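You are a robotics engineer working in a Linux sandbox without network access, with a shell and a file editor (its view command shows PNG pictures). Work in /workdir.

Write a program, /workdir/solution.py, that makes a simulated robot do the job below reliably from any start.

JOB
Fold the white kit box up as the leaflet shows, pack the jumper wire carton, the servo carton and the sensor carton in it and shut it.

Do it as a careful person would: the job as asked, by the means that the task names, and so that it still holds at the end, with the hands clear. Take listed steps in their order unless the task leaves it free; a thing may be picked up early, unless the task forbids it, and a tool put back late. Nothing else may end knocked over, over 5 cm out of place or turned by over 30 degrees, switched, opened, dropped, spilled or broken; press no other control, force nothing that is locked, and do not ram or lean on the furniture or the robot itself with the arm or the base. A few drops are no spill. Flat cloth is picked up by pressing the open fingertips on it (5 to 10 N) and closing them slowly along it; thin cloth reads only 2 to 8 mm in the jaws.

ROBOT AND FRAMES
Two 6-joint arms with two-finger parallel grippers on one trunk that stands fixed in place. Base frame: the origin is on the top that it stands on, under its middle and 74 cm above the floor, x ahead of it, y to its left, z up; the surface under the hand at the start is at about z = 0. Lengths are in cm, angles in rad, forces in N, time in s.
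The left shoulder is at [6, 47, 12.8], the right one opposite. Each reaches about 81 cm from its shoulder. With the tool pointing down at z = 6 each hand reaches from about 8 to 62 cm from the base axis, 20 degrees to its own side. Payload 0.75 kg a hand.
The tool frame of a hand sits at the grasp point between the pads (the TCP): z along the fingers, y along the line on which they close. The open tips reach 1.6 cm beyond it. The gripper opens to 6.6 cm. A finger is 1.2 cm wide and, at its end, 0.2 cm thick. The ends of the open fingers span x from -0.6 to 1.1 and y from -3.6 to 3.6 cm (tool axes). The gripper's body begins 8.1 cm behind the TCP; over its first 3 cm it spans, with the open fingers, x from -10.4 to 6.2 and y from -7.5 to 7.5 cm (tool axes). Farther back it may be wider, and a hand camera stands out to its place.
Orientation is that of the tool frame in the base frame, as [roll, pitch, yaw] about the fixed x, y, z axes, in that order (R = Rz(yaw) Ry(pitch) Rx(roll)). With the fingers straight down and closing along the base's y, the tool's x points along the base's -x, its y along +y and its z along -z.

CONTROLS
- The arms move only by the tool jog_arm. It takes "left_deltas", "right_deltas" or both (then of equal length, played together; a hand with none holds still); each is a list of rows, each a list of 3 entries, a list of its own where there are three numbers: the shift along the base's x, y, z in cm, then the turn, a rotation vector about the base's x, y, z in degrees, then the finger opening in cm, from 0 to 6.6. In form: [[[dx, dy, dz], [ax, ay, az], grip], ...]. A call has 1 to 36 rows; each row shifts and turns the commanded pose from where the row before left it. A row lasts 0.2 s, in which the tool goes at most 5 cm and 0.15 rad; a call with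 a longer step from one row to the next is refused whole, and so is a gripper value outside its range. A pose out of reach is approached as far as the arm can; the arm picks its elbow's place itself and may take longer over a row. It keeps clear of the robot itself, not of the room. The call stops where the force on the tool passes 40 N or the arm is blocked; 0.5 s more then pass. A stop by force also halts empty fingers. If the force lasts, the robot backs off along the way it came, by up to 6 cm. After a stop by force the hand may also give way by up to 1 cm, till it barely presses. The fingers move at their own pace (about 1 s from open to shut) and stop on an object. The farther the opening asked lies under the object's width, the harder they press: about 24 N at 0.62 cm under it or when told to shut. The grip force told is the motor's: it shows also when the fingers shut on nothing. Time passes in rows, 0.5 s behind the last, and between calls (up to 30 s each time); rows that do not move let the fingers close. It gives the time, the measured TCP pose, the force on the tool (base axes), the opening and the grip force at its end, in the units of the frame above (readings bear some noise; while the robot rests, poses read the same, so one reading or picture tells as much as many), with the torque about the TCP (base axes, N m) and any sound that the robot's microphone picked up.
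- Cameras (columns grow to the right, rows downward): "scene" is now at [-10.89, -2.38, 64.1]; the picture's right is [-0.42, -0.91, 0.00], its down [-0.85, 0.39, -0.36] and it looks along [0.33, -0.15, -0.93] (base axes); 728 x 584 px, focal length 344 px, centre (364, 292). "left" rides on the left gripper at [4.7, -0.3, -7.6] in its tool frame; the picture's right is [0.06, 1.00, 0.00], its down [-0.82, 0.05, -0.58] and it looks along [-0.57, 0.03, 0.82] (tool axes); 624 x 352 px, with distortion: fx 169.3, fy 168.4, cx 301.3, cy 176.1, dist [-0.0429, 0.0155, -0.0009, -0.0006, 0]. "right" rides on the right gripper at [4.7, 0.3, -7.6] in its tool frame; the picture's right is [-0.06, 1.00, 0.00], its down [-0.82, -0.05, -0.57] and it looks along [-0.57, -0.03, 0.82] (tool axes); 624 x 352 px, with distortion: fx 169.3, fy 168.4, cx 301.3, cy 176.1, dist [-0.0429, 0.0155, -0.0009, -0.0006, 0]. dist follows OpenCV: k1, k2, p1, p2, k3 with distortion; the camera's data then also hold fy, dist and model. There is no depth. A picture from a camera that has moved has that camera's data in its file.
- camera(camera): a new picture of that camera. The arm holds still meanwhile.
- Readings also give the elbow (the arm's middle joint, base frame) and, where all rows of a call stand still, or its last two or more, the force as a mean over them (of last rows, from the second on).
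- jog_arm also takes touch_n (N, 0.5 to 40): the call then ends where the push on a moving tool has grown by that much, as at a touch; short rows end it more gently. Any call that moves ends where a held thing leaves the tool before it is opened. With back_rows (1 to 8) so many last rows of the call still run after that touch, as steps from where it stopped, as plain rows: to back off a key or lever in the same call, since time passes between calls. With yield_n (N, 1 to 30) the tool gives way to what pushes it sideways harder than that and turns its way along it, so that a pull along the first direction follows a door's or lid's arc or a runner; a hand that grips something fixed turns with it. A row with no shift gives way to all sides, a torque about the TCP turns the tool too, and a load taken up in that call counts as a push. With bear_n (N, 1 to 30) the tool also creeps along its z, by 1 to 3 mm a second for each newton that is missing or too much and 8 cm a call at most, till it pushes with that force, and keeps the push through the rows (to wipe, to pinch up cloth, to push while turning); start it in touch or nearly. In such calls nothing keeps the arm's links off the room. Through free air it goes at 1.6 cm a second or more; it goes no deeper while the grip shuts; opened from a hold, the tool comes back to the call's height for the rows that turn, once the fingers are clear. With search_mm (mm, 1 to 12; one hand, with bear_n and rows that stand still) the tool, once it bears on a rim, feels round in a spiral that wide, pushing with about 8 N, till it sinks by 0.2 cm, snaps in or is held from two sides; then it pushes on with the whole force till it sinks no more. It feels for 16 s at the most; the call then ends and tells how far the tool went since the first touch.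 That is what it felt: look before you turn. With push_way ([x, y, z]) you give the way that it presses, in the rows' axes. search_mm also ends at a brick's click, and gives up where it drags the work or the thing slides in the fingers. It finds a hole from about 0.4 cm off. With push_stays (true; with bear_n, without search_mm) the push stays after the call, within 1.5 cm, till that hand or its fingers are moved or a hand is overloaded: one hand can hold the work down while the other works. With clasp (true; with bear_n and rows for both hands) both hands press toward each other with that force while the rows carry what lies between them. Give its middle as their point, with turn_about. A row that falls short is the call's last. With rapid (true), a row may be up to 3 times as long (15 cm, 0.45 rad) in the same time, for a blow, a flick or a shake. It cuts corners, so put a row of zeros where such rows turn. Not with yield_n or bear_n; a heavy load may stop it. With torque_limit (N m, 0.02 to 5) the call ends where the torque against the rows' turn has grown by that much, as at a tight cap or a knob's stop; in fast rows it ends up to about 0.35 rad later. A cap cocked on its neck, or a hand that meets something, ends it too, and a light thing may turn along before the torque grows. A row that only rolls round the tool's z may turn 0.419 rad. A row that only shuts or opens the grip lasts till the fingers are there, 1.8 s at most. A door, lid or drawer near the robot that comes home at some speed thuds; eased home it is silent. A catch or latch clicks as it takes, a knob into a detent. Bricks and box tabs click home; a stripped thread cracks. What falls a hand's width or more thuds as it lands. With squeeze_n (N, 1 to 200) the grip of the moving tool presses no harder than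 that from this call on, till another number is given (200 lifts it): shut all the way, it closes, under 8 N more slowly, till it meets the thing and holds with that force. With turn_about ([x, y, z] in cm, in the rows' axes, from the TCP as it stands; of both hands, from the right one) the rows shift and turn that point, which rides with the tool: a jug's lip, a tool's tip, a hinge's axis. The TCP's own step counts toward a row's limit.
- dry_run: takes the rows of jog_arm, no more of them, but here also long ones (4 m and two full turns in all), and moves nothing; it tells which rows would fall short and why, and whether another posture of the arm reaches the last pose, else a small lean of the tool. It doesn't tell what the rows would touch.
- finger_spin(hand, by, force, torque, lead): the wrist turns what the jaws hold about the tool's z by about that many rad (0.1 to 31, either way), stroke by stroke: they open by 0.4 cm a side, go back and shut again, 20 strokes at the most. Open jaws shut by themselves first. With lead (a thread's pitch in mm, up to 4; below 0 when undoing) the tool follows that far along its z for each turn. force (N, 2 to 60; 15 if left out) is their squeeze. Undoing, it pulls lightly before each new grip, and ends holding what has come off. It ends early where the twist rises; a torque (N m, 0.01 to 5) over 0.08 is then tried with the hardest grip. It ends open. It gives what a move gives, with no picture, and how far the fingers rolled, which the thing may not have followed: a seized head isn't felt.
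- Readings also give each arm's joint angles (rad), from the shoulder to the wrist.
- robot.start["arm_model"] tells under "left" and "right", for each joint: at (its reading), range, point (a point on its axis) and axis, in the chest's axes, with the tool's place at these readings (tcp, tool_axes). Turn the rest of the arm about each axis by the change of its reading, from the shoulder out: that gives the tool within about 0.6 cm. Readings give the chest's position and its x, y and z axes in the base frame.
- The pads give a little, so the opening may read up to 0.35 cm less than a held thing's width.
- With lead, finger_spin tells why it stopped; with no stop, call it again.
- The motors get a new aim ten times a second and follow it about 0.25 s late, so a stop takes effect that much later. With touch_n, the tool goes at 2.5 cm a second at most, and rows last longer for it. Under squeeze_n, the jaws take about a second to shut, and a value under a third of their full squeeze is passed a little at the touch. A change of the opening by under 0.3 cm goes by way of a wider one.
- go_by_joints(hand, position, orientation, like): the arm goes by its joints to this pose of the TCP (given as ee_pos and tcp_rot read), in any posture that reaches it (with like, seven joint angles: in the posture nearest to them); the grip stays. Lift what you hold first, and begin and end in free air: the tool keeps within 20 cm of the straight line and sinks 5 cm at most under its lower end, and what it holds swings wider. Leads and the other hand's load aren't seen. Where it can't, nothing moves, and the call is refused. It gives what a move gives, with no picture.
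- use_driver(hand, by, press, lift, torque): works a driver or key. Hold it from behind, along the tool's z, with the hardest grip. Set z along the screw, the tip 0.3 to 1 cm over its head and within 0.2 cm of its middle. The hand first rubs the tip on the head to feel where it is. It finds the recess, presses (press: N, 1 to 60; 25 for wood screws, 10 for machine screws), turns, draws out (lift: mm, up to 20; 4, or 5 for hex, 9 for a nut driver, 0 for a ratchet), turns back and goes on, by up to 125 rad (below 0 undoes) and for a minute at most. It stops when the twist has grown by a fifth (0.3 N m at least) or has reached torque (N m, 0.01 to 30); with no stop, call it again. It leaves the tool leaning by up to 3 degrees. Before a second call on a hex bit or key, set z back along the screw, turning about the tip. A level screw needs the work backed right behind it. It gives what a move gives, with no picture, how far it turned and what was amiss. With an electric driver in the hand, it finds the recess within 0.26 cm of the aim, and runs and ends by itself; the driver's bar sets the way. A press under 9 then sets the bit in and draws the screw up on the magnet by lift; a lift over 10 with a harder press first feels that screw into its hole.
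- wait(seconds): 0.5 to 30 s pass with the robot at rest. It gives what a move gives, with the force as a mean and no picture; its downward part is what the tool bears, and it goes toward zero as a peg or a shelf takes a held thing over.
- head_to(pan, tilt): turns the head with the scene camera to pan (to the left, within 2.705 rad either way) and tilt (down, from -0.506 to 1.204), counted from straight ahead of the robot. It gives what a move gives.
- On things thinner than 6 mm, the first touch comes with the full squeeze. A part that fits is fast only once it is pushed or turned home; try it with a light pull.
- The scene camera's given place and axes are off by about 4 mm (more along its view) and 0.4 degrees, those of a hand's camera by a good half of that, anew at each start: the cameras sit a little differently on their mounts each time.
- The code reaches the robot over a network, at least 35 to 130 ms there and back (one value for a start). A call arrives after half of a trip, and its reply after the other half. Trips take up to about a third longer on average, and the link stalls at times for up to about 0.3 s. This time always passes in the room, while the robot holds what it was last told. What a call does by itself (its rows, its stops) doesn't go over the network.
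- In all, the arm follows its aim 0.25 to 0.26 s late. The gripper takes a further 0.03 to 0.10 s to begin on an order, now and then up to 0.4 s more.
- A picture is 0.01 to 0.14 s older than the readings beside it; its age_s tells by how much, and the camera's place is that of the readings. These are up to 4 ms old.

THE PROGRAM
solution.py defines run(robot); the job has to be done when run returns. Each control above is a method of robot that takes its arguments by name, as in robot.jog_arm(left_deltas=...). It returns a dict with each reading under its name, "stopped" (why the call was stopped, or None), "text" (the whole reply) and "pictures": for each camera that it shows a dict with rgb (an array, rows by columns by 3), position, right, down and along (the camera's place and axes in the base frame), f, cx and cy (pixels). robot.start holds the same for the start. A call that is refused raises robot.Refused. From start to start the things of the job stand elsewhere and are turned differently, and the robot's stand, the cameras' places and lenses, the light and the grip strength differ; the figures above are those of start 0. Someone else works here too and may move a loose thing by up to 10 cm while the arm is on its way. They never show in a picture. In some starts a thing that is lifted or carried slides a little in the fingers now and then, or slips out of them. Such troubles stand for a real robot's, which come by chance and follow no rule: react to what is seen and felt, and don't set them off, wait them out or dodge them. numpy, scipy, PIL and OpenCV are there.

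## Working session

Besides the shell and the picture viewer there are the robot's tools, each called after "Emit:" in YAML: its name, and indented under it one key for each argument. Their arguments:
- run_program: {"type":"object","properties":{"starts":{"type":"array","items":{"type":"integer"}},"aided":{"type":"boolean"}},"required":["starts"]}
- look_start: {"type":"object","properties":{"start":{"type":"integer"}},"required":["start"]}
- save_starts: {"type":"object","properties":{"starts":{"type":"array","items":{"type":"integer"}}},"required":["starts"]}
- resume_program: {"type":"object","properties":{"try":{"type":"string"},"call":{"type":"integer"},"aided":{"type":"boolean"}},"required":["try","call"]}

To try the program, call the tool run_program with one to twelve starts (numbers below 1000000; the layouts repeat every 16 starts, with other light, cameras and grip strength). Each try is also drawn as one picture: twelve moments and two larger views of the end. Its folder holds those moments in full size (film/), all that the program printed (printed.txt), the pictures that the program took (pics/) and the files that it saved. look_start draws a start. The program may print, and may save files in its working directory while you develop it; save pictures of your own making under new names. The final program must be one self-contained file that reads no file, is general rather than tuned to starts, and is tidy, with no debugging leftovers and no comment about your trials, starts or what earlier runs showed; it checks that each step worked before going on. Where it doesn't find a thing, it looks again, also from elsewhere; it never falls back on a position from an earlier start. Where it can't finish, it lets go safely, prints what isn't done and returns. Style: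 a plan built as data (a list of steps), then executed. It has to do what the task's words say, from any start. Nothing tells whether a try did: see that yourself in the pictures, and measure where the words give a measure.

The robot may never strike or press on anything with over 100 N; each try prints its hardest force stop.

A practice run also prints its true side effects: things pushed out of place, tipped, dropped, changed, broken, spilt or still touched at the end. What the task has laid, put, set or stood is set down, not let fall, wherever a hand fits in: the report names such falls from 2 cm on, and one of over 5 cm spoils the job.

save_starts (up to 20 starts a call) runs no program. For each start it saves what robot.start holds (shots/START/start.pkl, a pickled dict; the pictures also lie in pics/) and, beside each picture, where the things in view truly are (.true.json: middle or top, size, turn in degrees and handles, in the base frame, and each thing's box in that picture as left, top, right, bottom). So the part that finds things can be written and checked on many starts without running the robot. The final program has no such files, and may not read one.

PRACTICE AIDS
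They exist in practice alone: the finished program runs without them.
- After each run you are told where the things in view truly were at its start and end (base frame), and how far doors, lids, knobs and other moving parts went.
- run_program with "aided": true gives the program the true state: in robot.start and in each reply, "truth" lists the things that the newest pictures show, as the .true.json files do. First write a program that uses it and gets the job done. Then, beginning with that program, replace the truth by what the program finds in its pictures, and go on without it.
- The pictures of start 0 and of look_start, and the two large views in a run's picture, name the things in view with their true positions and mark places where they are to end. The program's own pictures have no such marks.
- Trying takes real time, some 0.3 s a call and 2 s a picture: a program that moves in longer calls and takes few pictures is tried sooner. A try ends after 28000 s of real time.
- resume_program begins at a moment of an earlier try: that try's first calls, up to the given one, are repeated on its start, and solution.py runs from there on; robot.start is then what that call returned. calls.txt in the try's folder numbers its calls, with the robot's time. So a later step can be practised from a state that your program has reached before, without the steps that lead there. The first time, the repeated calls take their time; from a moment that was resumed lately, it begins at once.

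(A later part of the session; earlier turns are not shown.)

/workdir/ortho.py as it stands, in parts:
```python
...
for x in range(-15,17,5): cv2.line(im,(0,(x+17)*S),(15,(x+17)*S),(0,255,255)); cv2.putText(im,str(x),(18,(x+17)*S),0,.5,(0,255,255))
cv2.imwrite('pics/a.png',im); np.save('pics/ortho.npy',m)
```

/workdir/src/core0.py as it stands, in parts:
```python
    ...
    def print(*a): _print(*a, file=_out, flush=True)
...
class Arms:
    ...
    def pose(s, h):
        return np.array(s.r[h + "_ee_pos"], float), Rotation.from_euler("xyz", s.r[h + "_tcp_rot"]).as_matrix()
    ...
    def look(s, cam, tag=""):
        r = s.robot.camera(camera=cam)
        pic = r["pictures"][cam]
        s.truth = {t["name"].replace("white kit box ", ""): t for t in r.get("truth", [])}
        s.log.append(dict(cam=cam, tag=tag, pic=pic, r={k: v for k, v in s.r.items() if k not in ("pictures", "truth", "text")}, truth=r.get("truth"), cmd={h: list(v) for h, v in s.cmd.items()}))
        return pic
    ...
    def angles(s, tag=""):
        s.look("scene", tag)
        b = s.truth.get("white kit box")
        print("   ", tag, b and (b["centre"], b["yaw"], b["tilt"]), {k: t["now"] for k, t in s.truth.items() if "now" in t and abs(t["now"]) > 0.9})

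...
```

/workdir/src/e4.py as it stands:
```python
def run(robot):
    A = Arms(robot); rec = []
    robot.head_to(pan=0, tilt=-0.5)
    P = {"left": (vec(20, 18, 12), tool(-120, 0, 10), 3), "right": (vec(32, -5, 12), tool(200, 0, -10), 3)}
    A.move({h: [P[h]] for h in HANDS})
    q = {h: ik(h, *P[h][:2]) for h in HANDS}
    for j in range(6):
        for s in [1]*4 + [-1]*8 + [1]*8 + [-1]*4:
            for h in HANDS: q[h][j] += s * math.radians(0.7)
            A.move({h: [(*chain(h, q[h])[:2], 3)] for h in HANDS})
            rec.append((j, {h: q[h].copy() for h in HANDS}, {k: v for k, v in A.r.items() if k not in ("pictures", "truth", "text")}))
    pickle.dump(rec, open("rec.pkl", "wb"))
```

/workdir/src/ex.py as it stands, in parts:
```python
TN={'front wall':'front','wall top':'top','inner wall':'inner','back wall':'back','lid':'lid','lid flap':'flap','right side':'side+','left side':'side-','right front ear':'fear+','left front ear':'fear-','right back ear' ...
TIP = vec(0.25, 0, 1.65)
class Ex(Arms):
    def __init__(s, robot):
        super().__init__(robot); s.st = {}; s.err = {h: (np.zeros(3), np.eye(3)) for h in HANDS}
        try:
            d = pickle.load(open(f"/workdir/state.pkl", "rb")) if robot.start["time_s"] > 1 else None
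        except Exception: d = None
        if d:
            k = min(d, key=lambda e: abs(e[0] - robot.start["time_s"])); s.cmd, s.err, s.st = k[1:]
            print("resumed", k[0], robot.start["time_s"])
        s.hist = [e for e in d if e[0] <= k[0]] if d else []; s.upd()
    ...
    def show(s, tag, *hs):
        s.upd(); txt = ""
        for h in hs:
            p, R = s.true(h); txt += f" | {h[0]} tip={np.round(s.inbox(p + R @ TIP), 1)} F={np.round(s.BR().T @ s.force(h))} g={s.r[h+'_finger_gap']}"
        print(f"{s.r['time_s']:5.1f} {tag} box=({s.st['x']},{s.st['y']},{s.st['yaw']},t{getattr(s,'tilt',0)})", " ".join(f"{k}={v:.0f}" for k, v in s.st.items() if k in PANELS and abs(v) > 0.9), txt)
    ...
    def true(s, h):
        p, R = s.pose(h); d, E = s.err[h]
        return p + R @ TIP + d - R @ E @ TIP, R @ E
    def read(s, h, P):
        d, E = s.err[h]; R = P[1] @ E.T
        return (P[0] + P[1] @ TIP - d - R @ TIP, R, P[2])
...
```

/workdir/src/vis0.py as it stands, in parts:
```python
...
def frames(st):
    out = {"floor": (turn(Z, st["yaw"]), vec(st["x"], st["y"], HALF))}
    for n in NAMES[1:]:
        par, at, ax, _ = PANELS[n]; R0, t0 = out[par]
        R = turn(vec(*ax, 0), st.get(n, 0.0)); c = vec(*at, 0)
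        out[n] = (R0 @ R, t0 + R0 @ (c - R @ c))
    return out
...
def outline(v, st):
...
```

```bash
cd /workdir && mkdir -p old && mv src/e1.py src/e2.py src/e3.py src/e4.py src/ex.py src/core0.py src/vis0.py dev.py geo.py ortho.py t.py old/ && cat > src/a_geom.py <<'E'
"""Folds the kit box, packs the three cartons in it and shuts it.

Lengths are in cm, angles in degrees (joint angles in rad), forces in N.
"""
import math
from collections import namedtuple

import cv2
import numpy as np
from scipy.spatial.transform import Rotation

# ---------------------------------------------------------------- geometry

X, Y, Z = np.eye(3)
DEG = math.pi / 180
Pose = namedtuple("Pose", "p R grip")


class Trouble(Exception):
    """A step can't be done."""


def vec(*parts):
    return np.array(parts, float)


def norm(v):
    return float(np.linalg.norm(v))


def unit(v):
    return np.asarray(v, float) / norm(v)


def rotmat(v):
    return cv2.Rodrigues(np.asarray(v, float))[0]


def rotvec(R):
    return Rotation.from_matrix(R).as_rotvec()


def turn(axis, degrees):
    return rotmat(unit(axis) * degrees * DEG)


def frame(z, y):
    """The axes with this z whose y lies nearest to the given one."""
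    z = unit(z)
    y = unit(y - z * np.dot(y, z))
    return np.column_stack([np.cross(y, z), y, z])


def twist(axis, point):
    """How space moves for each degree of a turn about the axis through the point."""
    return np.r_[np.cross(point, axis), axis] * DEG


def twists(R, point):
    """The twists of shifts along three axes and of turns about them."""
    return np.array([np.r_[a, 0, 0, 0] for a in R.T] + [twist(a, point) for a in R.T])


# ---------------------------------------------------------------- the arms' links

HANDS = ("left", "right")
SIDE = {"left": -1, "right": 1}
UPPER, FORE, HAND, CRANK = 30.6, 30.0, 20.0, 0.197
LOWEST = vec(-3.0, -1.78, 0.15, -3.0, 0.12, -3.0)
HIGHEST = vec(3.0, 1.19, 3.05, 3.0, 2.15, 3.0)
Chain = namedtuple("Chain", "p R axes points")


def shoulder(hand):
    return vec(6, -47 * SIDE[hand], 12.8)


def chain(hand, q):
    """The tool's place and the joints' axes at these joint angles."""
    s, base = SIDE[hand], shoulder(hand)
    swing = rotmat(s * q[0] * Z)
    elbow = base + UPPER * swing @ rotmat((q[1] + CRANK) * Y) @ Z
    fore = swing @ rotmat((q[1] + q[2]) * Y)
    wrist = elbow + FORE * fore @ Z
    rolled = fore @ rotmat(s * q[3] * Z)
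    R = rolled @ rotmat(q[4] * Y) @ rotmat(s * q[5] * Z)
    axes = np.array([s * Z, swing @ Y, swing @ Y, s * fore @ Z, rolled @ Y, s * R @ Z])
    return Chain(wrist + HAND * R @ Z, R, axes, np.array([base, base, elbow, wrist, wrist, wrist]))


def joints(hand, p, R):
    """The joint angles for a pose of the tool, with the arm stretched if it is out of reach."""
    s, w = SIDE[hand], p - HAND * R @ Z - shoulder(hand)
    swing = math.atan2(w[1], w[0])
    bend = math.acos(np.clip((w @ w - UPPER ** 2 - FORE ** 2) / (2 * UPPER * FORE), -1, 1))
    lean = math.atan2(norm(w[:2]), w[2]) - math.atan2(FORE * math.sin(bend), UPPER + FORE * math.cos(bend))
    M = (rotmat(swing * Z) @ rotmat((lean + bend) * Y)).T @ R
    return vec(s * swing, lean - CRANK, bend + CRANK, s * math.atan2(M[1, 2], M[0, 2]),
               math.acos(np.clip(M[2, 2], -1, 1)), s * math.atan2(M[2, 1], -M[2, 0]))


def spare(hand, pose):
    """By how much the joints stay within their ranges at this pose (rad)."""
    q = joints(hand, pose.p, pose.R)
    return min((q - LOWEST).min(), (HIGHEST - q).min(), q[2] - CRANK - 0.2)


def levers(links, point):
    """How far the point goes for each rad of each joint, a column for each."""
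    return np.cross(links.axes, point - links.points).T

E
cat > src/b_box.py <<'E'

# ---------------------------------------------------------------- the box

HALF = 0.15  # half the card's thickness
Panel = namedtuple("Panel", "parent at axis outline")


def mirrored(outline):
    return [(-x, y) for x, y in outline[::-1]]


def die_cut():
    """The flat blank, x to the right and y toward the lid. Each panel hangs on its parent by a crease."""
    def across(parent, y, way, half):
        return Panel(parent, vec(0, y, 0), way * X, half + mirrored(half))

    cut = {
        "floor": across(None, 0, 1, [(9.15, -8.65), (9.15, 8.65)]),
        "front": across("floor", -8.65, -1, [(9.15, -13.76), (9.15, -8.65)]),
        "top": across("front", -13.76, -1, [(8.85, -14.45), (8.85, -13.76)]),
        "inner": across("top", -14.45, -1, [(3.35, -19.25), (3.35, -19.5), (6.7, -19.5), (6.7, -19.25),
                                            (8.55, -19.25), (8.85, -14.45)]),
        "back": across("floor", 8.65, 1, [(9.15, 8.65), (9.15, 13.74)]),
        "lid": across("back", 13.74, 1, [(8.7, 13.74), (8.7, 30.04)]),
        "flap": across("lid", 30.04, 1, [(8.2, 30.04), (7.0, 34.26)]),
    }
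    for s, flip in ((1, list), (-1, mirrored)):
        side = named("side", s)
        cut[side] = Panel("floor", 9.15 * s * X, -s * Y,
                          flip([(9.15, -8.31), (14.26, -8.31), (14.26, 8.31), (9.15, 8.31)]))
        cut[named("front ear", s)] = Panel(side, -8.31 * Y, -X, flip(
            [(9.4, -14.2), (13.1, -14.2), (14.05, -12.5), (14.05, -8.31), (9.4, -8.31)]))
        cut[named("back ear", s)] = Panel(side, 8.31 * Y, X, flip(
            [(9.4, 8.31), (14.05, 8.31), (14.05, 12.3), (13.1, 14.05), (9.4, 14.05)]))
        cut[named("wing", s)] = Panel("lid", 8.7 * s * X, -s * Y, flip(
            [(8.7, 14.4), (9.9, 15.0), (10.9, 15.9), (11.85, 17.3), (12.75, 19.1), (12.75, 27.8), (8.7, 29.4)]))
    return cut


def named(part, s):
    return ("right " if s > 0 else "left ") + part


def lineage(name):
    return [name] + lineage(PANELS[name].parent) if name else []


def rim_points(step=0.4):
    """Points along the panels' edges: panel's number, place and outward direction."""
    rows = []
    for i, panel in enumerate(PANELS.values()):
        corners = np.array([(x, y, 0) for x, y in panel.outline])
        for a, b in zip(corners, np.roll(corners, -1, 0)):
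            n = int(norm(b - a) / step)
            rows += [(i, a + (b - a) * (k + 0.5) / n, np.cross(unit(b - a), Z)) for k in range(n * (n > 1))]
    return [np.array(column) for column in zip(*rows)]


PANELS = die_cut()
NAMES = list(PANELS)
FOLDS = NAMES[1:]
CARRIES = np.array([[fold in lineage(name) for fold in FOLDS] for name in NAMES])
RIM_PANEL, RIM_AT, RIM_OUT = rim_points()


class Box:
    """The box at a place on the table, with its creases at given angles."""

    def __init__(self, x, y, yaw, folds=None):
        self.centre, self.yaw, self.R = vec(x, y, 0), yaw, turn(Z, yaw)
        self.folds = {**dict.fromkeys(FOLDS, 0.0), **(folds or {})}
        self.frames = {"floor": (self.R, vec(x, y, HALF))}
        for name in FOLDS:
            panel = PANELS[name]
            R, t = self.frames[panel.parent]
            bent = turn(panel.axis, self.folds[name])
            self.frames[name] = (R @ bent, t + R @ (panel.at - bent @ panel.at))

    def folded(self, folds):
        return Box(*self.centre[:2], self.yaw, {**self.folds, **folds})

    def at(self, point):
        """A point given in the box's axes, from the table under the floor's middle."""
        return self.centre + np.asarray(point, float) @ self.R.T

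    def own(self, point):
        return (point - self.centre) @ self.R

    def on(self, name, point):
        """Where a point of the flat blank's panel is now."""
        R, t = self.frames[name]
        return np.asarray(point, float) @ R.T + t

    def corners(self, name, z=0.0):
        return self.on(name, [(x, y, z) for x, y in PANELS[name].outline])

    def twists(self):
        """The twists of its x, y and yaw, then of its creases."""
        hinges = [twist(self.frames[n][0] @ PANELS[n].axis, self.on(n, PANELS[n].at)) for n in FOLDS]
        return np.vstack([twists(np.eye(3), self.centre)[[0, 1, 5]], hinges])

E
cat > src/c_view.py <<'E'

# ---------------------------------------------------------------- pictures

def camera_axes(picture):
    return Rotation.from_matrix(np.column_stack([picture[k] for k in ("right", "down", "along")])).as_matrix()


class View:
    """A picture without distortion, and the place of its camera."""

    def __init__(self, picture):
        self.rgb, self.f = picture["rgb"], float(picture["f"])
        self.c = vec(picture["cx"] - 0.5, picture["cy"] - 0.5)
        self.size = vec(*self.rgb.shape[1::-1])
        if "dist" in picture:
            lenses = [np.array([[self.f, 0, self.c[0]], [0, fy, self.c[1]], [0, 0, 1]])
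                      for fy in (picture["fy"], self.f)]
            maps = cv2.initUndistortRectifyMap(lenses[0], np.array(picture["dist"], float), None, lenses[1],
                                               self.rgb.shape[1::-1], cv2.CV_32FC1)
            self.rgb = cv2.remap(self.rgb, *maps, cv2.INTER_LINEAR, borderMode=cv2.BORDER_REPLICATE)
        self.smooth = cv2.GaussianBlur(self.rgb.astype(np.float32), (0, 0), 0.7)
        self.p, self.R = np.array(picture["position"], float), camera_axes(picture)

    def local(self, points):
        return (points - self.p) @ self.R

    def pixels(self, points):
        q = self.local(points)
        return self.c + self.f * q[..., :2] / np.maximum(q[..., 2:], 0.3)

    def shows(self, points, margin=3):
        uv = self.pixels(points)
        return (self.local(points)[..., 2] > 2) & (uv > margin).all(-1) & (uv < self.size - 1 - margin).all(-1)

    def rays(self, uv):
        return np.concatenate([(uv - self.c) / self.f, np.ones(uv.shape[:-1] + (1,))], -1) @ self.R.T

    def ground(self, uv, z=0.0):
        """The points at height z that these pixels show."""
        rays = self.rays(uv)
        return self.p + rays * (z - self.p[2]) / np.minimum(rays[..., 2:], -0.05)

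    def slopes(self, points, ways):
        """By how many pixels along the given ways the points move for each cm in space."""
        q = self.local(points)
        return np.c_[ways, -(ways * q[:, :2]).sum(1) / q[:, 2]] * self.f / q[:, 2:] @ self.R.T

    def colours(self, uv):
        uv = uv.astype(np.float32)
        return cv2.remap(self.smooth, uv[..., 0], uv[..., 1], cv2.INTER_LINEAR, borderMode=cv2.BORDER_REPLICATE)


def behind(box, eye, points, before=None):
    """Which points the box hides from the eye; with before, any panel nearer than so far along the ray counts."""
    hidden = np.zeros(len(points), bool)
    for name, (R, t) in box.frames.items():
        start, ways = (eye - t) @ R, (points - eye) @ R
        corners = np.array(PANELS[name].outline)
        edges = np.roll(corners, -1, 0) - corners
        for z in (-HALF, 0, HALF):
            along = (z - start[2]) / np.where(np.abs(ways[:, 2]) < 1e-6, 1e-6, ways[:, 2])
            hit = start[:2] + along[:, None] * ways[:, :2]
            rel = hit[:, None] - corners
            crossing = (rel[..., 1] < 0) != (rel[..., 1] < edges[:, 1])
            left = (rel[..., 0] * edges[:, 1] - rel[..., 1] * edges[:, 0]) * np.sign(edges[:, 1]) < 0
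            hidden |= ((crossing & left).sum(1) % 2 == 1) & (along > 0) & (along < (before or 1))
    return hidden


def silhouette(view, box):
    """The box's edges that stand against the room: panel's number, place on the blank, pixel and outward way."""
    R, t = (np.array(part)[RIM_PANEL] for part in zip(*box.frames.values()))
    eye = np.einsum("nji,nj->ni", R, view.p - t) - RIM_AT
    own = RIM_AT - np.outer(HALF * np.sign(eye[:, 2] * (eye * RIM_OUT).sum(1)), Z)
    point, onward, inward = (np.einsum("nij,nj->ni", R, q) + t
                             for q in (own, own + 0.05 * np.cross(Z, RIM_OUT), RIM_AT - 0.1 * RIM_OUT))
    uv = view.pixels(point)
    out = (view.pixels(onward) - uv)[:, ::-1] * (1, -1)
    out *= np.sign(((uv - view.pixels(inward)) * out).sum(1, keepdims=True))
    out /= np.linalg.norm(out, axis=1, keepdims=True) + 1e-9
    keep = np.flatnonzero(view.shows(point))
    keep = keep[~behind(box, view.p, view.p + view.rays(uv[keep] + 1.5 * out[keep]), before=1e3)]
    return RIM_PANEL[keep], own[keep], uv[keep], out[keep]


def find_edges(view, uv, out, reach, fits):
    """How far along its way each pixel's edge lies, and whether there is one. fits(inside, outside) rates colours."""
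    steps = np.arange(-reach - 3, reach + 3.1, 0.5)
    line = view.colours(uv[:, None] + steps[None, :, None] * out[:, None])
    slope = np.abs(line[:, 5:-7, 2] - line[:, 7:-5, 2])
    score = slope * fits(line[:, :-12], line[:, 10:-2])
    k = np.argmax(np.minimum(score, 25) * (1 - 0.5 * np.abs(steps[6:-6]) / reach) + 0.2 * score, 1)
    n, last = np.arange(len(k)), slope.shape[1] - 2
    k = np.clip(k, 1, last)
    for _ in range(2):
        k = np.clip(k + np.sign(slope[n, k + 1] - slope[n, k - 1]).astype(int)
                    * (np.maximum(slope[n, k + 1], slope[n, k - 1]) > slope[n, k]), 1, last)
    a, b, c = slope[n, k - 1], slope[n, k], slope[n, k + 1]
    return steps[6:-6][k] + 0.25 * np.clip((a - c) / np.minimum(a - 2 * b + c, -1e-3), -1, 1), score.max(1) > 6


def is_card(rgb):
    return (rgb[..., 2] > 0.68 * rgb[..., 0]) & (rgb[..., 2] > 45)


def is_table(rgb):
    return (rgb[..., 0] > 1.15 * rgb[..., 2] + 2) & (rgb[..., 0] > 28)


def card_on_table(inside, outside):
    return is_card(inside) & is_table(outside) & (inside[..., 2] > 1.35 * outside[..., 2])


def finger_on_card(inside, outside):
    return is_card(outside) & (outside[..., 2] > 1.7 * inside[..., 2]) & (inside[..., 0] < 1.25 * inside[..., 2] + 3)

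E
cat > src/d_belief.py <<'E'

# ---------------------------------------------------------------- what is believed

def finger_rim(gap):
    """Points on the fingers' edges as the hand's camera sees them, the way along each edge and a point inside."""
    tip_a, tip_b = vec(-0.52, 0, 2.23), vec(0.82, 0, 2.23)
    edges = [(tip_a, tip_b), (tip_a, tip_a + (-1.13, 0.03, -3)), (tip_b, tip_b + (1.15, 1.0, -3))]
    rows = [np.array([a + u * (b - a), a + (u + 0.02) * (b - a), (0.4, 0.1, 1.2)]) + gap / 2 * Y
            for a, b in edges for u in np.linspace(0.2, 0.8, 7)]
    return np.concatenate([rows, np.array(rows) * (1, -1, 1)]).transpose(1, 0, 2)


class Belief:
    """The box's place and creases and the errors of joints and cameras, as one Kalman filter fed by edges."""

    KEYS = ["x", "y", "yaw"] + FOLDS
    BOX = slice(0, 17)
    JOINTS = {"left": slice(17, 23), "right": slice(23, 29)}
    MOUNT = {"left": slice(29, 35), "right": slice(35, 41), "scene": slice(41, 47)}
    SHAKE = [0.06] * 3 + [0.25] * 3  # how far a hand's camera may be off in a single picture

    def __init__(self, start):
        mount = [0.15, 0.15, 0.15, 0.3, 0.3, 0.3]
        self.x = np.zeros(47)
        self.P = np.diag(np.r_[[0.01] * 17, [1.5] * 12, mount * 2, 0.4, 0.4, 0.6, 0.4, 0.4, 0.4] ** 2)
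        self.mounts = {}
        for hand in HANDS:
            p, R = read_pose(start, hand)
            picture = start["pictures"][hand]
            self.mounts[hand] = (R.T @ (picture["position"] - p), R.T @ camera_axes(picture))

    @property
    def box(self):
        return self.box_of(self.x)

    @staticmethod
    def box_of(x):
        return Box(*x[:3], dict(zip(FOLDS, x[3:17])))

    def errors(self, hand):
        return self.x[self.JOINTS[hand]] * DEG

    def doubt(self, key):
        i = self.KEYS.index(key)
        return math.sqrt(self.P[i, i])

    def expect(self, key, value, doubt):
        """Forgets what was known of a crease or of the box's place, and starts from this value."""
        i = self.KEYS.index(key)
        self.P[i, :] = self.P[:, i] = 0
        self.x[i], self.P[i, i] = value, doubt ** 2

    def loosen(self, doubts):
        for key, doubt in doubts.items():
            i = self.KEYS.index(key)
            self.P[i, i] += doubt ** 2

    def place_camera(self, view, camera, told, x):
        """Puts the view's camera where x has it. Gives the tool's chain and the twist of the camera for each unknown."""
        p, R = told
        links, moves = None, np.zeros((len(x), 6))
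        if camera in HANDS:
            offset, tilt = self.mounts[camera]
            q = joints(camera, p - R @ tilt.T @ offset, R @ tilt.T)
            links = chain(camera, q + x[self.JOINTS[camera]] * DEG)
            links = links._replace(p=links.p + links.R @ x[47:50], R=links.R @ rotmat(x[50:] * DEG))
            p, R = links.p + links.R @ offset, links.R @ tilt
            moves[self.JOINTS[camera]] = [twist(a, at) for a, at in zip(links.axes, links.points)]
            moves[47:] = twists(links.R, links.p)
        off = x[self.MOUNT[camera]]
        view.p, view.R = p + R @ off[:3], R @ rotmat(off[3:] * DEG)
        moves[self.MOUNT[camera]] = twists(view.R, view.p)
        return links, moves

    def see(self, camera, picture, gap=None):
        """Fits all that is believed to the edges in a picture. Gives the view and, for each panel, how many of
        its edge points were found in place and how many should show."""
        view = View(picture)
        told = (view.p, view.R)
        prior, P = np.r_[self.x, np.zeros(6)], np.diag(np.r_[np.zeros(47), self.SHAKE] ** 2)
        P[:47, :47] = self.P
        x, after, weight = prior.copy(), P, np.linalg.inv(P)

        def measure(x, panel, own, rim):
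            """The points' places and how each moves across the camera's view for each unknown."""
            links, moves = self.place_camera(view, camera, told, x)
            box = self.box_of(x)
            R, t = (np.array(part)[panel] for part in zip(*box.frames.values()))
            points = np.vstack([np.einsum("nij,nj->ni", R, own) + t] + ([rim @ links.R.T + links.p] if len(rim) else []))
            moves = -moves
            moves[self.BOX] = box.twists()
            acts = np.zeros((len(points), len(x)))
            acts[:len(own)] = 1
            acts[:len(own), 3:17] = CARRIES[panel]
            acts[:, self.MOUNT[camera]] = 1
            return points, moves, acts

        def jacobian(points, out, moves, acts):
            slopes = view.slopes(points, out)
            return np.c_[slopes, np.cross(points, slopes)] @ moves.T * acts

        for limit in (40, 24, 14, 8, 5, 3):
            links, _ = self.place_camera(view, camera, told, x)
            panel, own, uv, out = silhouette(view, self.box_of(x))
            rim = np.zeros((0, 3))
            if links:
                rim, onward, inward = finger_rim(gap)
                tips, onward, inward = (view.pixels(q @ links.R.T + links.p) for q in (rim, onward, inward))
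                ways = (onward - tips)[:, ::-1] * (1, -1)
                ways *= np.sign(((tips - inward) * ways).sum(1, keepdims=True)) / np.linalg.norm(ways, axis=1)[:, None]
                uv, out = np.vstack([uv, tips]), np.vstack([out, ways])
            if not len(own):
                return Sight(view, dict.fromkeys(NAMES, 0), dict.fromkeys(NAMES, 0), uv, np.zeros(len(uv), bool))
            points, moves, acts = measure(x, panel, own, rim)
            J = jacobian(points, out, moves, acts)
            reach = np.clip(3 * np.sqrt(((J @ P) * J).sum(1)), 3, limit)
            off, found = np.zeros(len(uv)), np.zeros(len(uv), bool)
            for part, fits in ((slice(0, len(own)), card_on_table), (slice(len(own), None), finger_on_card)):
                if len(uv[part]):
                    off[part], found[part] = find_edges(view, uv[part], out[part], math.ceil(reach[part].max()), fits)
            found &= np.abs(off) <= reach
            goal = uv + off[:, None] * out
            for k in range(3):
                points, moves, acts = measure(x, panel, own, rim)
                J, miss = jacobian(points, out, moves, acts), ((goal - view.pixels(points)) * out).sum(1)
                scale = np.maximum(0.6, reach / (2 + 2 * k))
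                w = found / (1 + (miss / scale) ** 2) ** 2 / (3 * scale) ** 2
                after = np.linalg.inv(J.T @ (w[:, None] * J) + weight)
                x = x + after @ (J.T @ (w * miss) + weight @ (prior - x))
        good = found & (np.abs(((goal - view.pixels(measure(x, panel, own, rim)[0])) * out).sum(1)) < 1.3)
        self.x, self.P = x[:47], (after + after.T)[:47, :47] / 2
        counts = [np.bincount(which, minlength=len(NAMES)) for which in (panel[good[:len(own)]], panel)]
        return Sight(view, *(dict(zip(NAMES, count)) for count in counts), uv, good)


Sight = namedtuple("Sight", "view found shown uv good")


def read_pose(reading, hand):
    return (np.array(reading[hand + "_ee_pos"], float),
            Rotation.from_euler("xyz", reading[hand + "_tcp_rot"]).as_matrix())

E
cat > dev.py <<'E'
import pickle,sys,glob,json,time
for f in sorted(glob.glob('/workdir/src/[a-w]_*.py')): exec(open(f).read())
np.set_printoptions(precision=2,suppress=True,linewidth=200)
TN={'front wall':'front','wall top':'top','inner wall':'inner','back wall':'back','lid flap':'flap','right lid wing':'right wing','left lid wing':'left wing'}
def things(truth): return {t['name'].replace('white kit box ',''):t for t in truth}
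def true_state(truth,st=None):
    T=things(truth); st=dict(st or {})
    if 'white kit box' in T:
        b=T['white kit box']; st.update(x=b['centre'][0],y=b['centre'][1],yaw=b['yaw'])
    for k,t in T.items():
        if TN.get(k,k) in FOLDS: st[TN.get(k,k)]=t['now']
    return st
def sheet(ims,cols,name='pics/a.png',scale=1):
    h=max(i.shape[0] for i in ims); w=max(i.shape[1] for i in ims); rows=-(-len(ims)//cols)
    S=np.zeros((h*rows,w*cols,3),np.uint8)
    for k,i in enumerate(ims): S[k//cols*h:k//cols*h+i.shape[0],k%cols*w:k%cols*w+i.shape[1]]=i
    cv2.imwrite('/workdir/'+name,cv2.resize(S,None,fx=scale,fy=scale,interpolation=cv2.INTER_AREA if scale<1 else cv2.INTER_CUBIC)[...,::-1])
def load(run,f='log.pkl'): return pickle.load(open(glob.glob(f'/workdir/runs/{run}*')[0]+'/'+f,'rb'))
def start(s): return pickle.load(open(f'/workdir/shots/{s}/start.pkl','rb'))
def truth0(s): return json.load(open(f'/workdir/shots/{s}/pics/000_scene.true.json'))['things']
def draw(s):
    im=s.view.rgb.copy()
    for p,g in zip(s.uv,s.good): cv2.circle(im,tuple(int(round(a)) for a in p),1,(0,255,0) if g else (255,0,0),-1)
    return im
E
cat > t.py <<'E'
from dev import *
for s in (11,12):
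    L=load(f'005_start{s}'); B=Belief(start(s)); st=true_state(truth0(s))
    for k,d in (('x',1),('y',-1),('yaw',2)): B.expect(k,st[k]+d*.5,abs(d))
    ims=[]
    for i,e in enumerate(L):
        t=time.time(); x0=B.x.copy()
        if e['cam']!='scene': 
            h=e['cam']; q=joints(h,*read_pose(e['r'],h)); tip=lambda x:(lambda c:Belief.box_of(x).own(c.p+1.65*c.R@Z))(chain(h,q+x[B.JOINTS[h]]*DEG))
        S=B.see(e['cam'],e['pic'],6.6)
        if i%4==0 or i<3: print(i,e['cam'],S.good.sum(),len(S.good),B.x[:3]-[st['x'],st['y'],st['yaw']], tip(B.x)-tip(x0) if i else '', round(time.time()-t,2))
        if i in (1,5,33,40): ims.append(draw(S))
    print(B.x[17:].reshape(-1,6)); print(np.sqrt(np.diag(B.P))[17:].reshape(-1,6))
sheet(ims,2)
E
python3 t.py
```

```text
0 scene 347 403 [ 0.15 -0.03 -0.18]  0.09
1 left 186 341 [ 0.08  0.26 -0.1 ] [-0.22  0.68 -0.39] 0.09
2 left 189 367 [ 0.1   0.11 -0.1 ] [0.05 0.02 0.06] 0.09
4 left 127 263 [ 0.15  0.33 -0.16] [ 0.   -0.    0.02] 0.07
8 left 260 420 [ 0.26  0.25 -0.25] [ 0.02 -0.04  0.04] 0.09
12 left 169 294 [ 0.27  0.28 -0.27] [-0.    0.   -0.01] 0.07
16 left 106 241 [ 0.24  0.32 -0.25] [-0.01  0.    0.01] 0.07
20 left 112 252 [ 0.22  0.25 -0.22] [-0.   -0.01  0.  ] 0.07
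24 left 127 209 [ 0.17  0.26 -0.18] [-0.  0.  0.] 0.06
28 left 234 437 [ 0.19  0.27 -0.19] [0. 0. 0.] 0.08
32 right 119 246 [ 0.17  0.25 -0.19] [-0.04 -0.    0.05] 0.07
36 right 105 195 [ 0.28  0.24 -0.05] [ 0.04 -0.02  0.05] 0.06
40 right 115 300 [ 0.29  0.21 -0.02] [0.04 0.   0.  ] 0.08
44 right 100 273 [0.31 0.21 0.02] [ 0.    0.01 -0.01] 0.07
48 right 182 262 [ 0.29  0.2  -0.01] [-0.01  0.01 -0.02] 0.08
52 right 127 213 [ 0.28  0.2  -0.02] [ 0.  0. -0.] 0.07
56 right 164 215 [ 0.29  0.21 -0.01] [ 0.    0.01 -0.  ] 0.06
[[ 0.21  0.05 -0.14 -0.53 -0.54 -0.45]
 [ 0.17  0.1  -0.08 -0.41 -1.23 -2.64]
 [-0.04 -0.01  0.45  0.08  0.06 -0.03]
 [-0.03 -0.19  0.26 -0.05  0.32  0.11]
 [-0.03 -0.09  0.27  0.24 -0.19 -0.13]]
[[0.07 0.12 0.17 0.07 0.11 0.3 ]
 [0.08 0.1  0.13 0.06 0.08 0.28]
 [0.03 0.04 0.04 0.08 0.17 0.23]
 [0.03 0.03 0.03 0.08 0.16 0.22]
 [0.28 0.26 0.15 0.21 0.21 0.15]]
0 scene 285 402 [-0.04 -0.08  0.41]  0.09
1 left 135 329 [-0.19  0.    0.53] [-0.09  0.05 -0.38] 0.08
2 left 125 342 [-0.1  -0.01  0.44] [-0.08  0.08  0.07] 0.08
4 left 202 384 [-0.02  0.05  0.38] [ 0.04 -0.03  0.02] 0.09
8 left 294 483 [0.03 0.02 0.33] [-0.01 -0.01  0.01] 0.09
12 left 144 318 [-0.02  0.1   0.35] [-0.01 -0.   -0.  ] 0.08
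16 left 222 434 [-0.01  0.11  0.34] [ 0. -0.  0.] 0.08
20 left 174 384 [-0.    0.1   0.34] [-0. -0. -0.] 0.08
24 left 240 430 [-0.05  0.11  0.37] [-0. -0.  0.] 0.09
28 left 131 337 [-0.05  0.1   0.37] [-0. -0.  0.] 0.07
32 right 83 334 [-0.23  0.05  0.19] [0.06 0.02 0.06] 0.07
36 right 83 226 [-0.26  0.05  0.16] [-0.   -0.   -0.01] 0.06
40 right 158 401 [-0.21  0.06  0.22] [ 0.03 -0.    0.03] 0.08
44 right 97 322 [-0.25  0.05  0.18] [-0.   -0.   -0.01] 0.07
48 right 86 266 [-0.26  0.04  0.17] [ 0. -0.  0.] 0.06
52 right 144 289 [-0.27  0.05  0.16] [-0.  0.  0.] 0.06
56 right 100 318 [-0.3   0.03  0.14] [-0. -0. -0.] 0.07
[[-0.31  0.05  0.4   0.84  0.35 -1.69]
 [-0.13 -0.22  0.23  0.12  1.13  0.82]
 [-0.11  0.04  0.33 -0.08  0.04  0.17]
 [-0.1  -0.13  0.18 -0.16  0.11  0.09]
 [-0.06  0.08  0.22 -0.07 -0.1   0.26]]
[[0.07 0.12 0.16 0.07 0.11 0.31]
 [0.11 0.13 0.13 0.08 0.11 0.23]
 [0.04 0.03 0.05 0.09 0.18 0.24]
 [0.03 0.02 0.04 0.09 0.14 0.16]
 [0.26 0.27 0.18 0.22 0.2  0.14]]
```

View /workdir/pics/a.png

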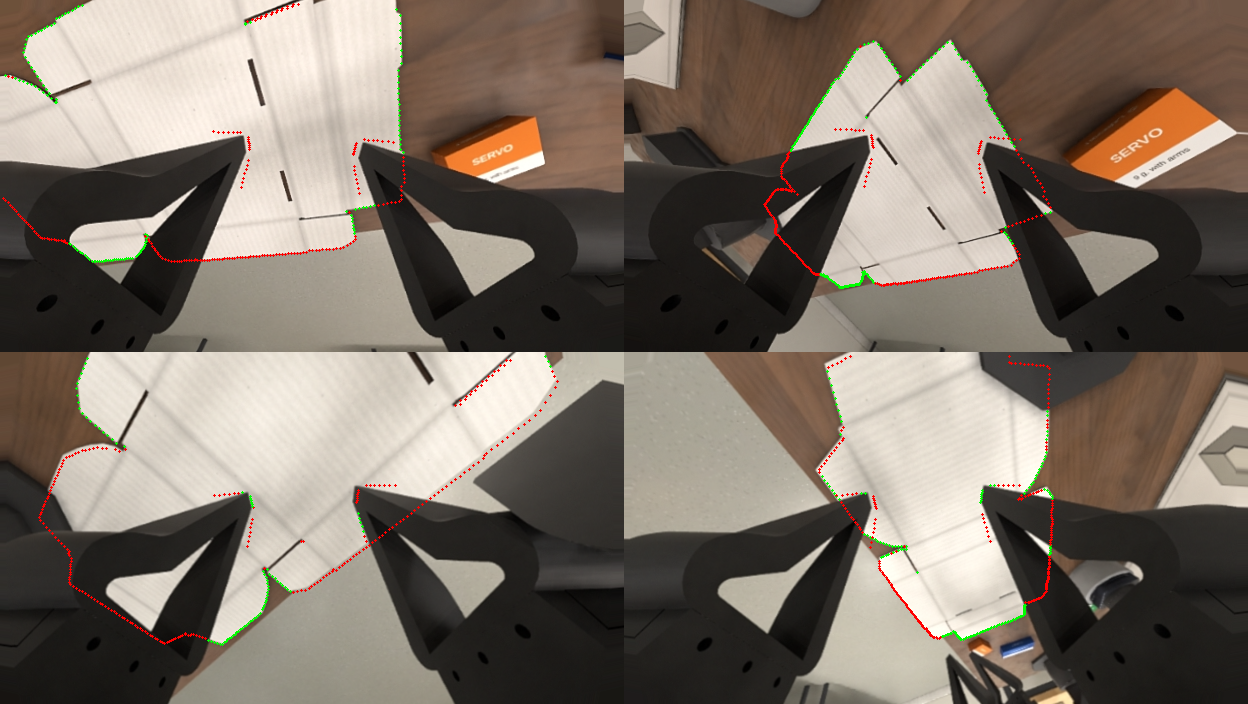

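```bash
cd /workdir && cat > t.py <<'E'
from dev import *
ims=[]
for s in (11,12,6):
    L=load(f'005_start{s}'); B=Belief(start(s))
    for h in HANDS:
        E=[e for e in L if e['cam']==h]
        if not E: continue
        vs=[View(e['pic']) for e in E]
        mx=np.max([v.rgb for v in vs],0); v=vs[0]
        B.place_camera(v,h,(v.p,v.R),np.zeros(53)); links,_=B.place_camera(v,h,(vs[0].p,vs[0].R),np.zeros(53))
        rim=finger_rim(E[0]['r'][h+'_finger_gap'])[0]
        im=cv2.resize(mx[100:220,210:400],None,fx=3,fy=3,interpolation=cv2.INTER_CUBIC)
        for p in v.pixels(rim@links.R.T+links.p): cv2.circle(im,tuple(int(round(a)) for a in (p-(210,100)+.5)*3-.5),1,(255,0,0),-1)
        ims.append(im); print(s,h,B.mounts[h][0],E[0]['r'][h+'_finger_gap'],v.f,v.c)
sheet(ims,2)
E
python3 t.py
```

```text
11 left [ 4.7  -0.26 -7.46] 6.59 169.3 [300.8 175.6]
11 right [ 4.71  0.32 -7.51] 6.62 169.3 [300.8 175.6]
12 left [ 4.71 -0.33 -7.46] 6.58 169.3 [300.8 175.6]
12 right [ 4.74  0.24 -7.5 ] 6.59 169.3 [300.8 175.6]Traceback (most recent call last):
  File "/workdir/t.py", line 4, in <module>
    L=load(f'005_start{s}'); B=Belief(start(s))
  File "/workdir/dev.py", line 18, in load
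    def load(run,f='log.pkl'): return pickle.load(open(glob.glob(f'/workdir/runs/{run}*')[0]+'/'+f,'rb'))
                                                  ~~~~^^^^^^^^^^^^^^^^^^^^^^^^^^^^^^^^^^^^^^^^^^^^^^^^^^
FileNotFoundError: [Errno 2] No such file or directory: '/workdir/runs/005_start6/log.pkl'
```

View /workdir/pics/a.png

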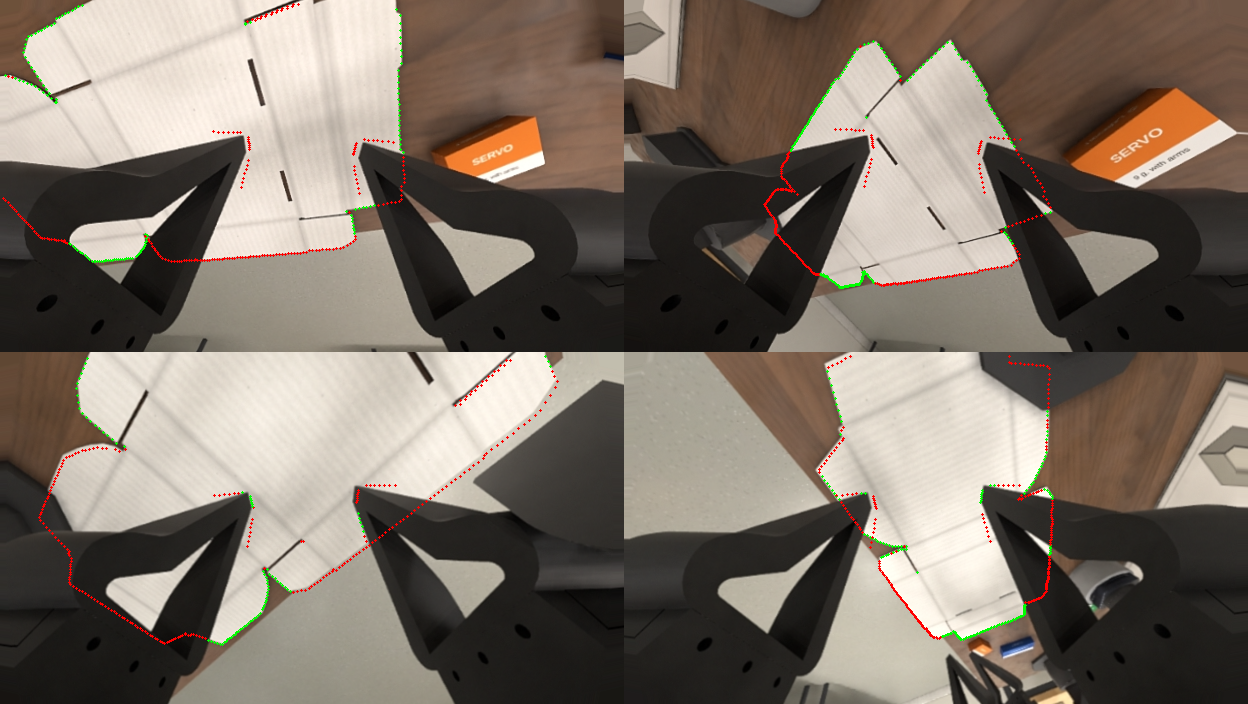

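```bash
cd /workdir && sed -i 's/(11,12,6)/(11,12)/' t.py && cat >> t.py <<'E'
for s in (11,12):
    L=load(f'005_start{s}')
    for h in HANDS:
        m=[(lambda p,R:R.T@(e['pic']['position']-p))(*read_pose(e['r'],h)) for e in L if e['cam']==h]; print(s,h,np.mean(m,0),np.std(m,0))
for s in range(8): print(s,[Belief(start(s)).mounts[h][0] for h in HANDS])
E
python3 t.py
```

```text
11 left [ 4.7  -0.26 -7.46] 6.59 169.3 [300.8 175.6]
11 right [ 4.71  0.32 -7.51] 6.62 169.3 [300.8 175.6]
12 left [ 4.71 -0.33 -7.46] 6.58 169.3 [300.8 175.6]
12 right [ 4.74  0.24 -7.5 ] 6.59 169.3 [300.8 175.6]
11 left [ 4.71 -0.24 -7.48] [0.05 0.05 0.02]
11 right [ 4.71  0.3  -7.51] [0.04 0.06 0.02]
12 left [ 4.7  -0.29 -7.47] [0.03 0.04 0.02]
12 right [ 4.7   0.23 -7.51] [0.05 0.04 0.02]
0 [array([ 4.75, -0.3 , -7.47]), array([ 4.74,  0.31, -7.52])]
1 [array([ 4.7 , -0.3 , -7.48]), array([ 4.73,  0.22, -7.52])]
2 [array([ 4.69, -0.31, -7.46]), array([ 4.7 ,  0.21, -7.54])]
3 [array([ 4.73, -0.3 , -7.49]), array([ 4.74,  0.27, -7.51])]
4 [array([ 4.69, -0.29, -7.4 ]), array([ 4.64,  0.28, -7.51])]
5 [array([ 4.67, -0.25, -7.47]), array([ 4.67,  0.3 , -7.54])]
6 [array([ 4.72, -0.27, -7.49]), array([ 4.77,  0.33, -7.52])]
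7 [array([ 4.71, -0.31, -7.44]), array([ 4.71,  0.25, -7.48])]
```

View /workdir/pics/a.png

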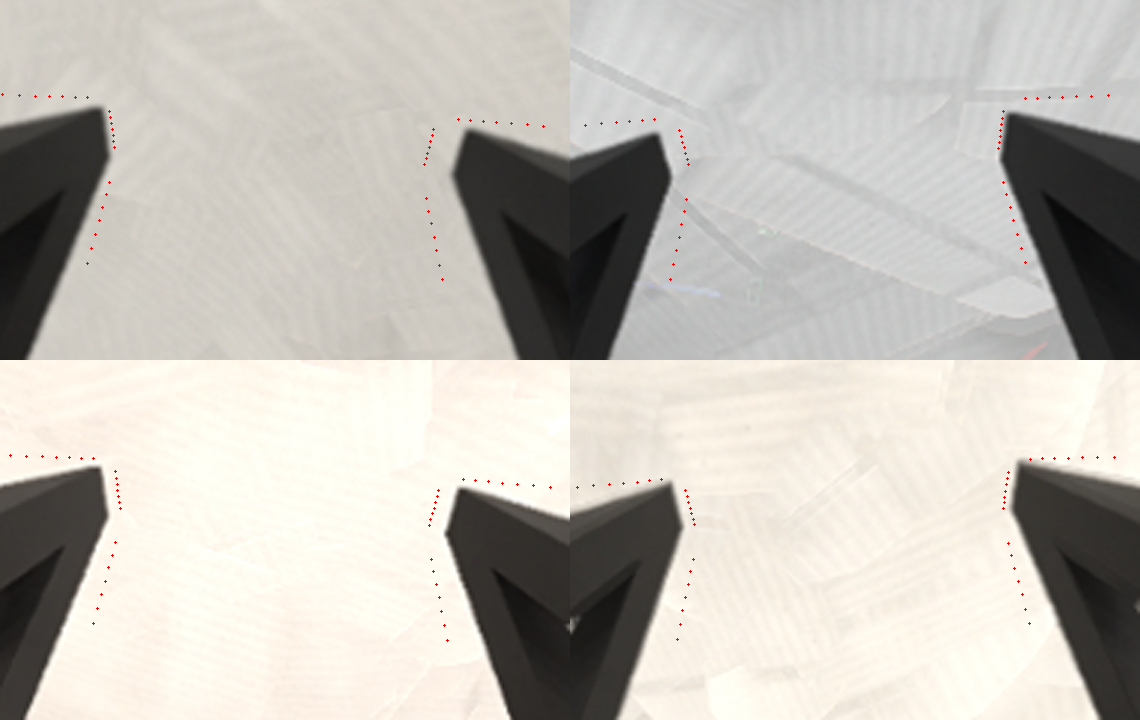

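```bash
cd /workdir && cat > t.py <<'E'
from dev import *
np.set_printoptions(precision=3)
for s in (11,12):
    L=load(f'005_start{s}')
    for h in HANDS:
        E=[e for e in L if e['cam']==h]; a=[];b=[];c=[]
        for e in E:
            q=np.delete(e['r'][h+'_joint angles'],2); k=chain(h,q); p,R=read_pose(e['r'],h); C=camera_axes(e['pic']); cp=e['pic']['position']
            a.append(np.r_[k.p-p,rotvec(R.T@k.R)/DEG]); b.append(np.r_[k.R.T@(cp-k.p),rotvec(k.R.T@C)/DEG]); c.append(np.r_[R.T@(cp-p),rotvec(R.T@C)/DEG])
        for n,x in zip(('q-pose','cam/q','cam/pose'),(a,b,c)): print(s,h,n,np.mean(x,0),np.std(x,0))
print(E[0]['r'])
E
python3 t.py
```

```text
11 left q-pose [ 0.017 -0.029 -0.034  0.018  0.052  0.043] [0.027 0.026 0.035 0.059 0.055 0.07 ]
11 left cam/q [  4.735  -0.238  -7.515 -28.185 -26.448  83.562] [0.069 0.056 0.038 0.092 0.083 0.08 ]
11 left cam/pose [  4.714  -0.245  -7.48  -28.124 -26.432  83.608] [0.048 0.052 0.024 0.088 0.095 0.076]
11 right q-pose [ 0.018  0.033 -0.025  0.016  0.056 -0.043] [0.025 0.027 0.026 0.05  0.046 0.07 ]
11 right cam/q [  4.714   0.301  -7.539 -26.94  -28.574  90.203] [0.046 0.047 0.031 0.114 0.098 0.137]
11 right cam/pose [  4.706   0.299  -7.515 -26.89  -28.531  90.166] [0.041 0.061 0.02  0.109 0.094 0.118]
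12 left q-pose [ 0.012 -0.026 -0.048 -0.01   0.044  0.056] [0.035 0.024 0.035 0.06  0.059 0.059]
12 left cam/q [  4.709  -0.307  -7.514 -28.169 -26.501  83.632] [0.039 0.042 0.029 0.068 0.089 0.097]
12 left cam/pose [  4.697  -0.294  -7.466 -28.134 -26.476  83.697] [0.032 0.04  0.023 0.071 0.088 0.076]
12 right q-pose [ 0.011  0.025 -0.013 -0.007  0.05  -0.06 ] [0.025 0.026 0.026 0.064 0.055 0.047]
12 right cam/q [  4.701   0.218  -7.526 -26.913 -28.644  90.296] [0.062 0.042 0.03  0.074 0.064 0.085]
12 right cam/pose [  4.699   0.235  -7.513 -26.888 -28.582  90.249] [0.049 0.038 0.024 0.078 0.07  0.08 ]
{'stopped': None, 'time_s': 91.3, 'left_ee_pos': [28.27, -11.67, 11.1], 'left_tcp_rot': [2.877, -0.229, 0.435], 'left_ft_force': [2.7, -12.4, 2.1], 'left_ft_torque': [0.34, 0.03, 0.03], 'left_finger_gap': 6.58, 'left_grasp_force': 0.1, 'left_joint angles': [1.29, 1.04, 0.0, 0.295, -0.26, 1.573, -1.478], 'left_elbow': [13.85, 19.25, 22.76], 'right_ee_pos': [32.44, -32.19, 11.41], 'right_tcp_rot': [3.061, 0.199, 3.075], 'right_ft_force': [-0.5, 0.6, 5.3], 'right_ft_torque': [-0.16, 0.32, -0.02], 'right_finger_gap': 6.59, 'right_grasp_force': 0.0, 'right_joint angles': [0.541, -0.234, 0.0, 2.231, -0.058, 0.935, 0.628], 'right_elbow': [5.03, -47.65, 43.31], "right joints allow a turn about the tool's z of": [2.443, -3.665], 'chest position': [0.01, -0.0, 12.79], 'chest axes': [[1.0, 0.0, 0.0], [0.0, 1.0, 0.0], [0.0, 0.0, 1.0]], 'head pan, tilt': [-0.002, 1.199]}
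```

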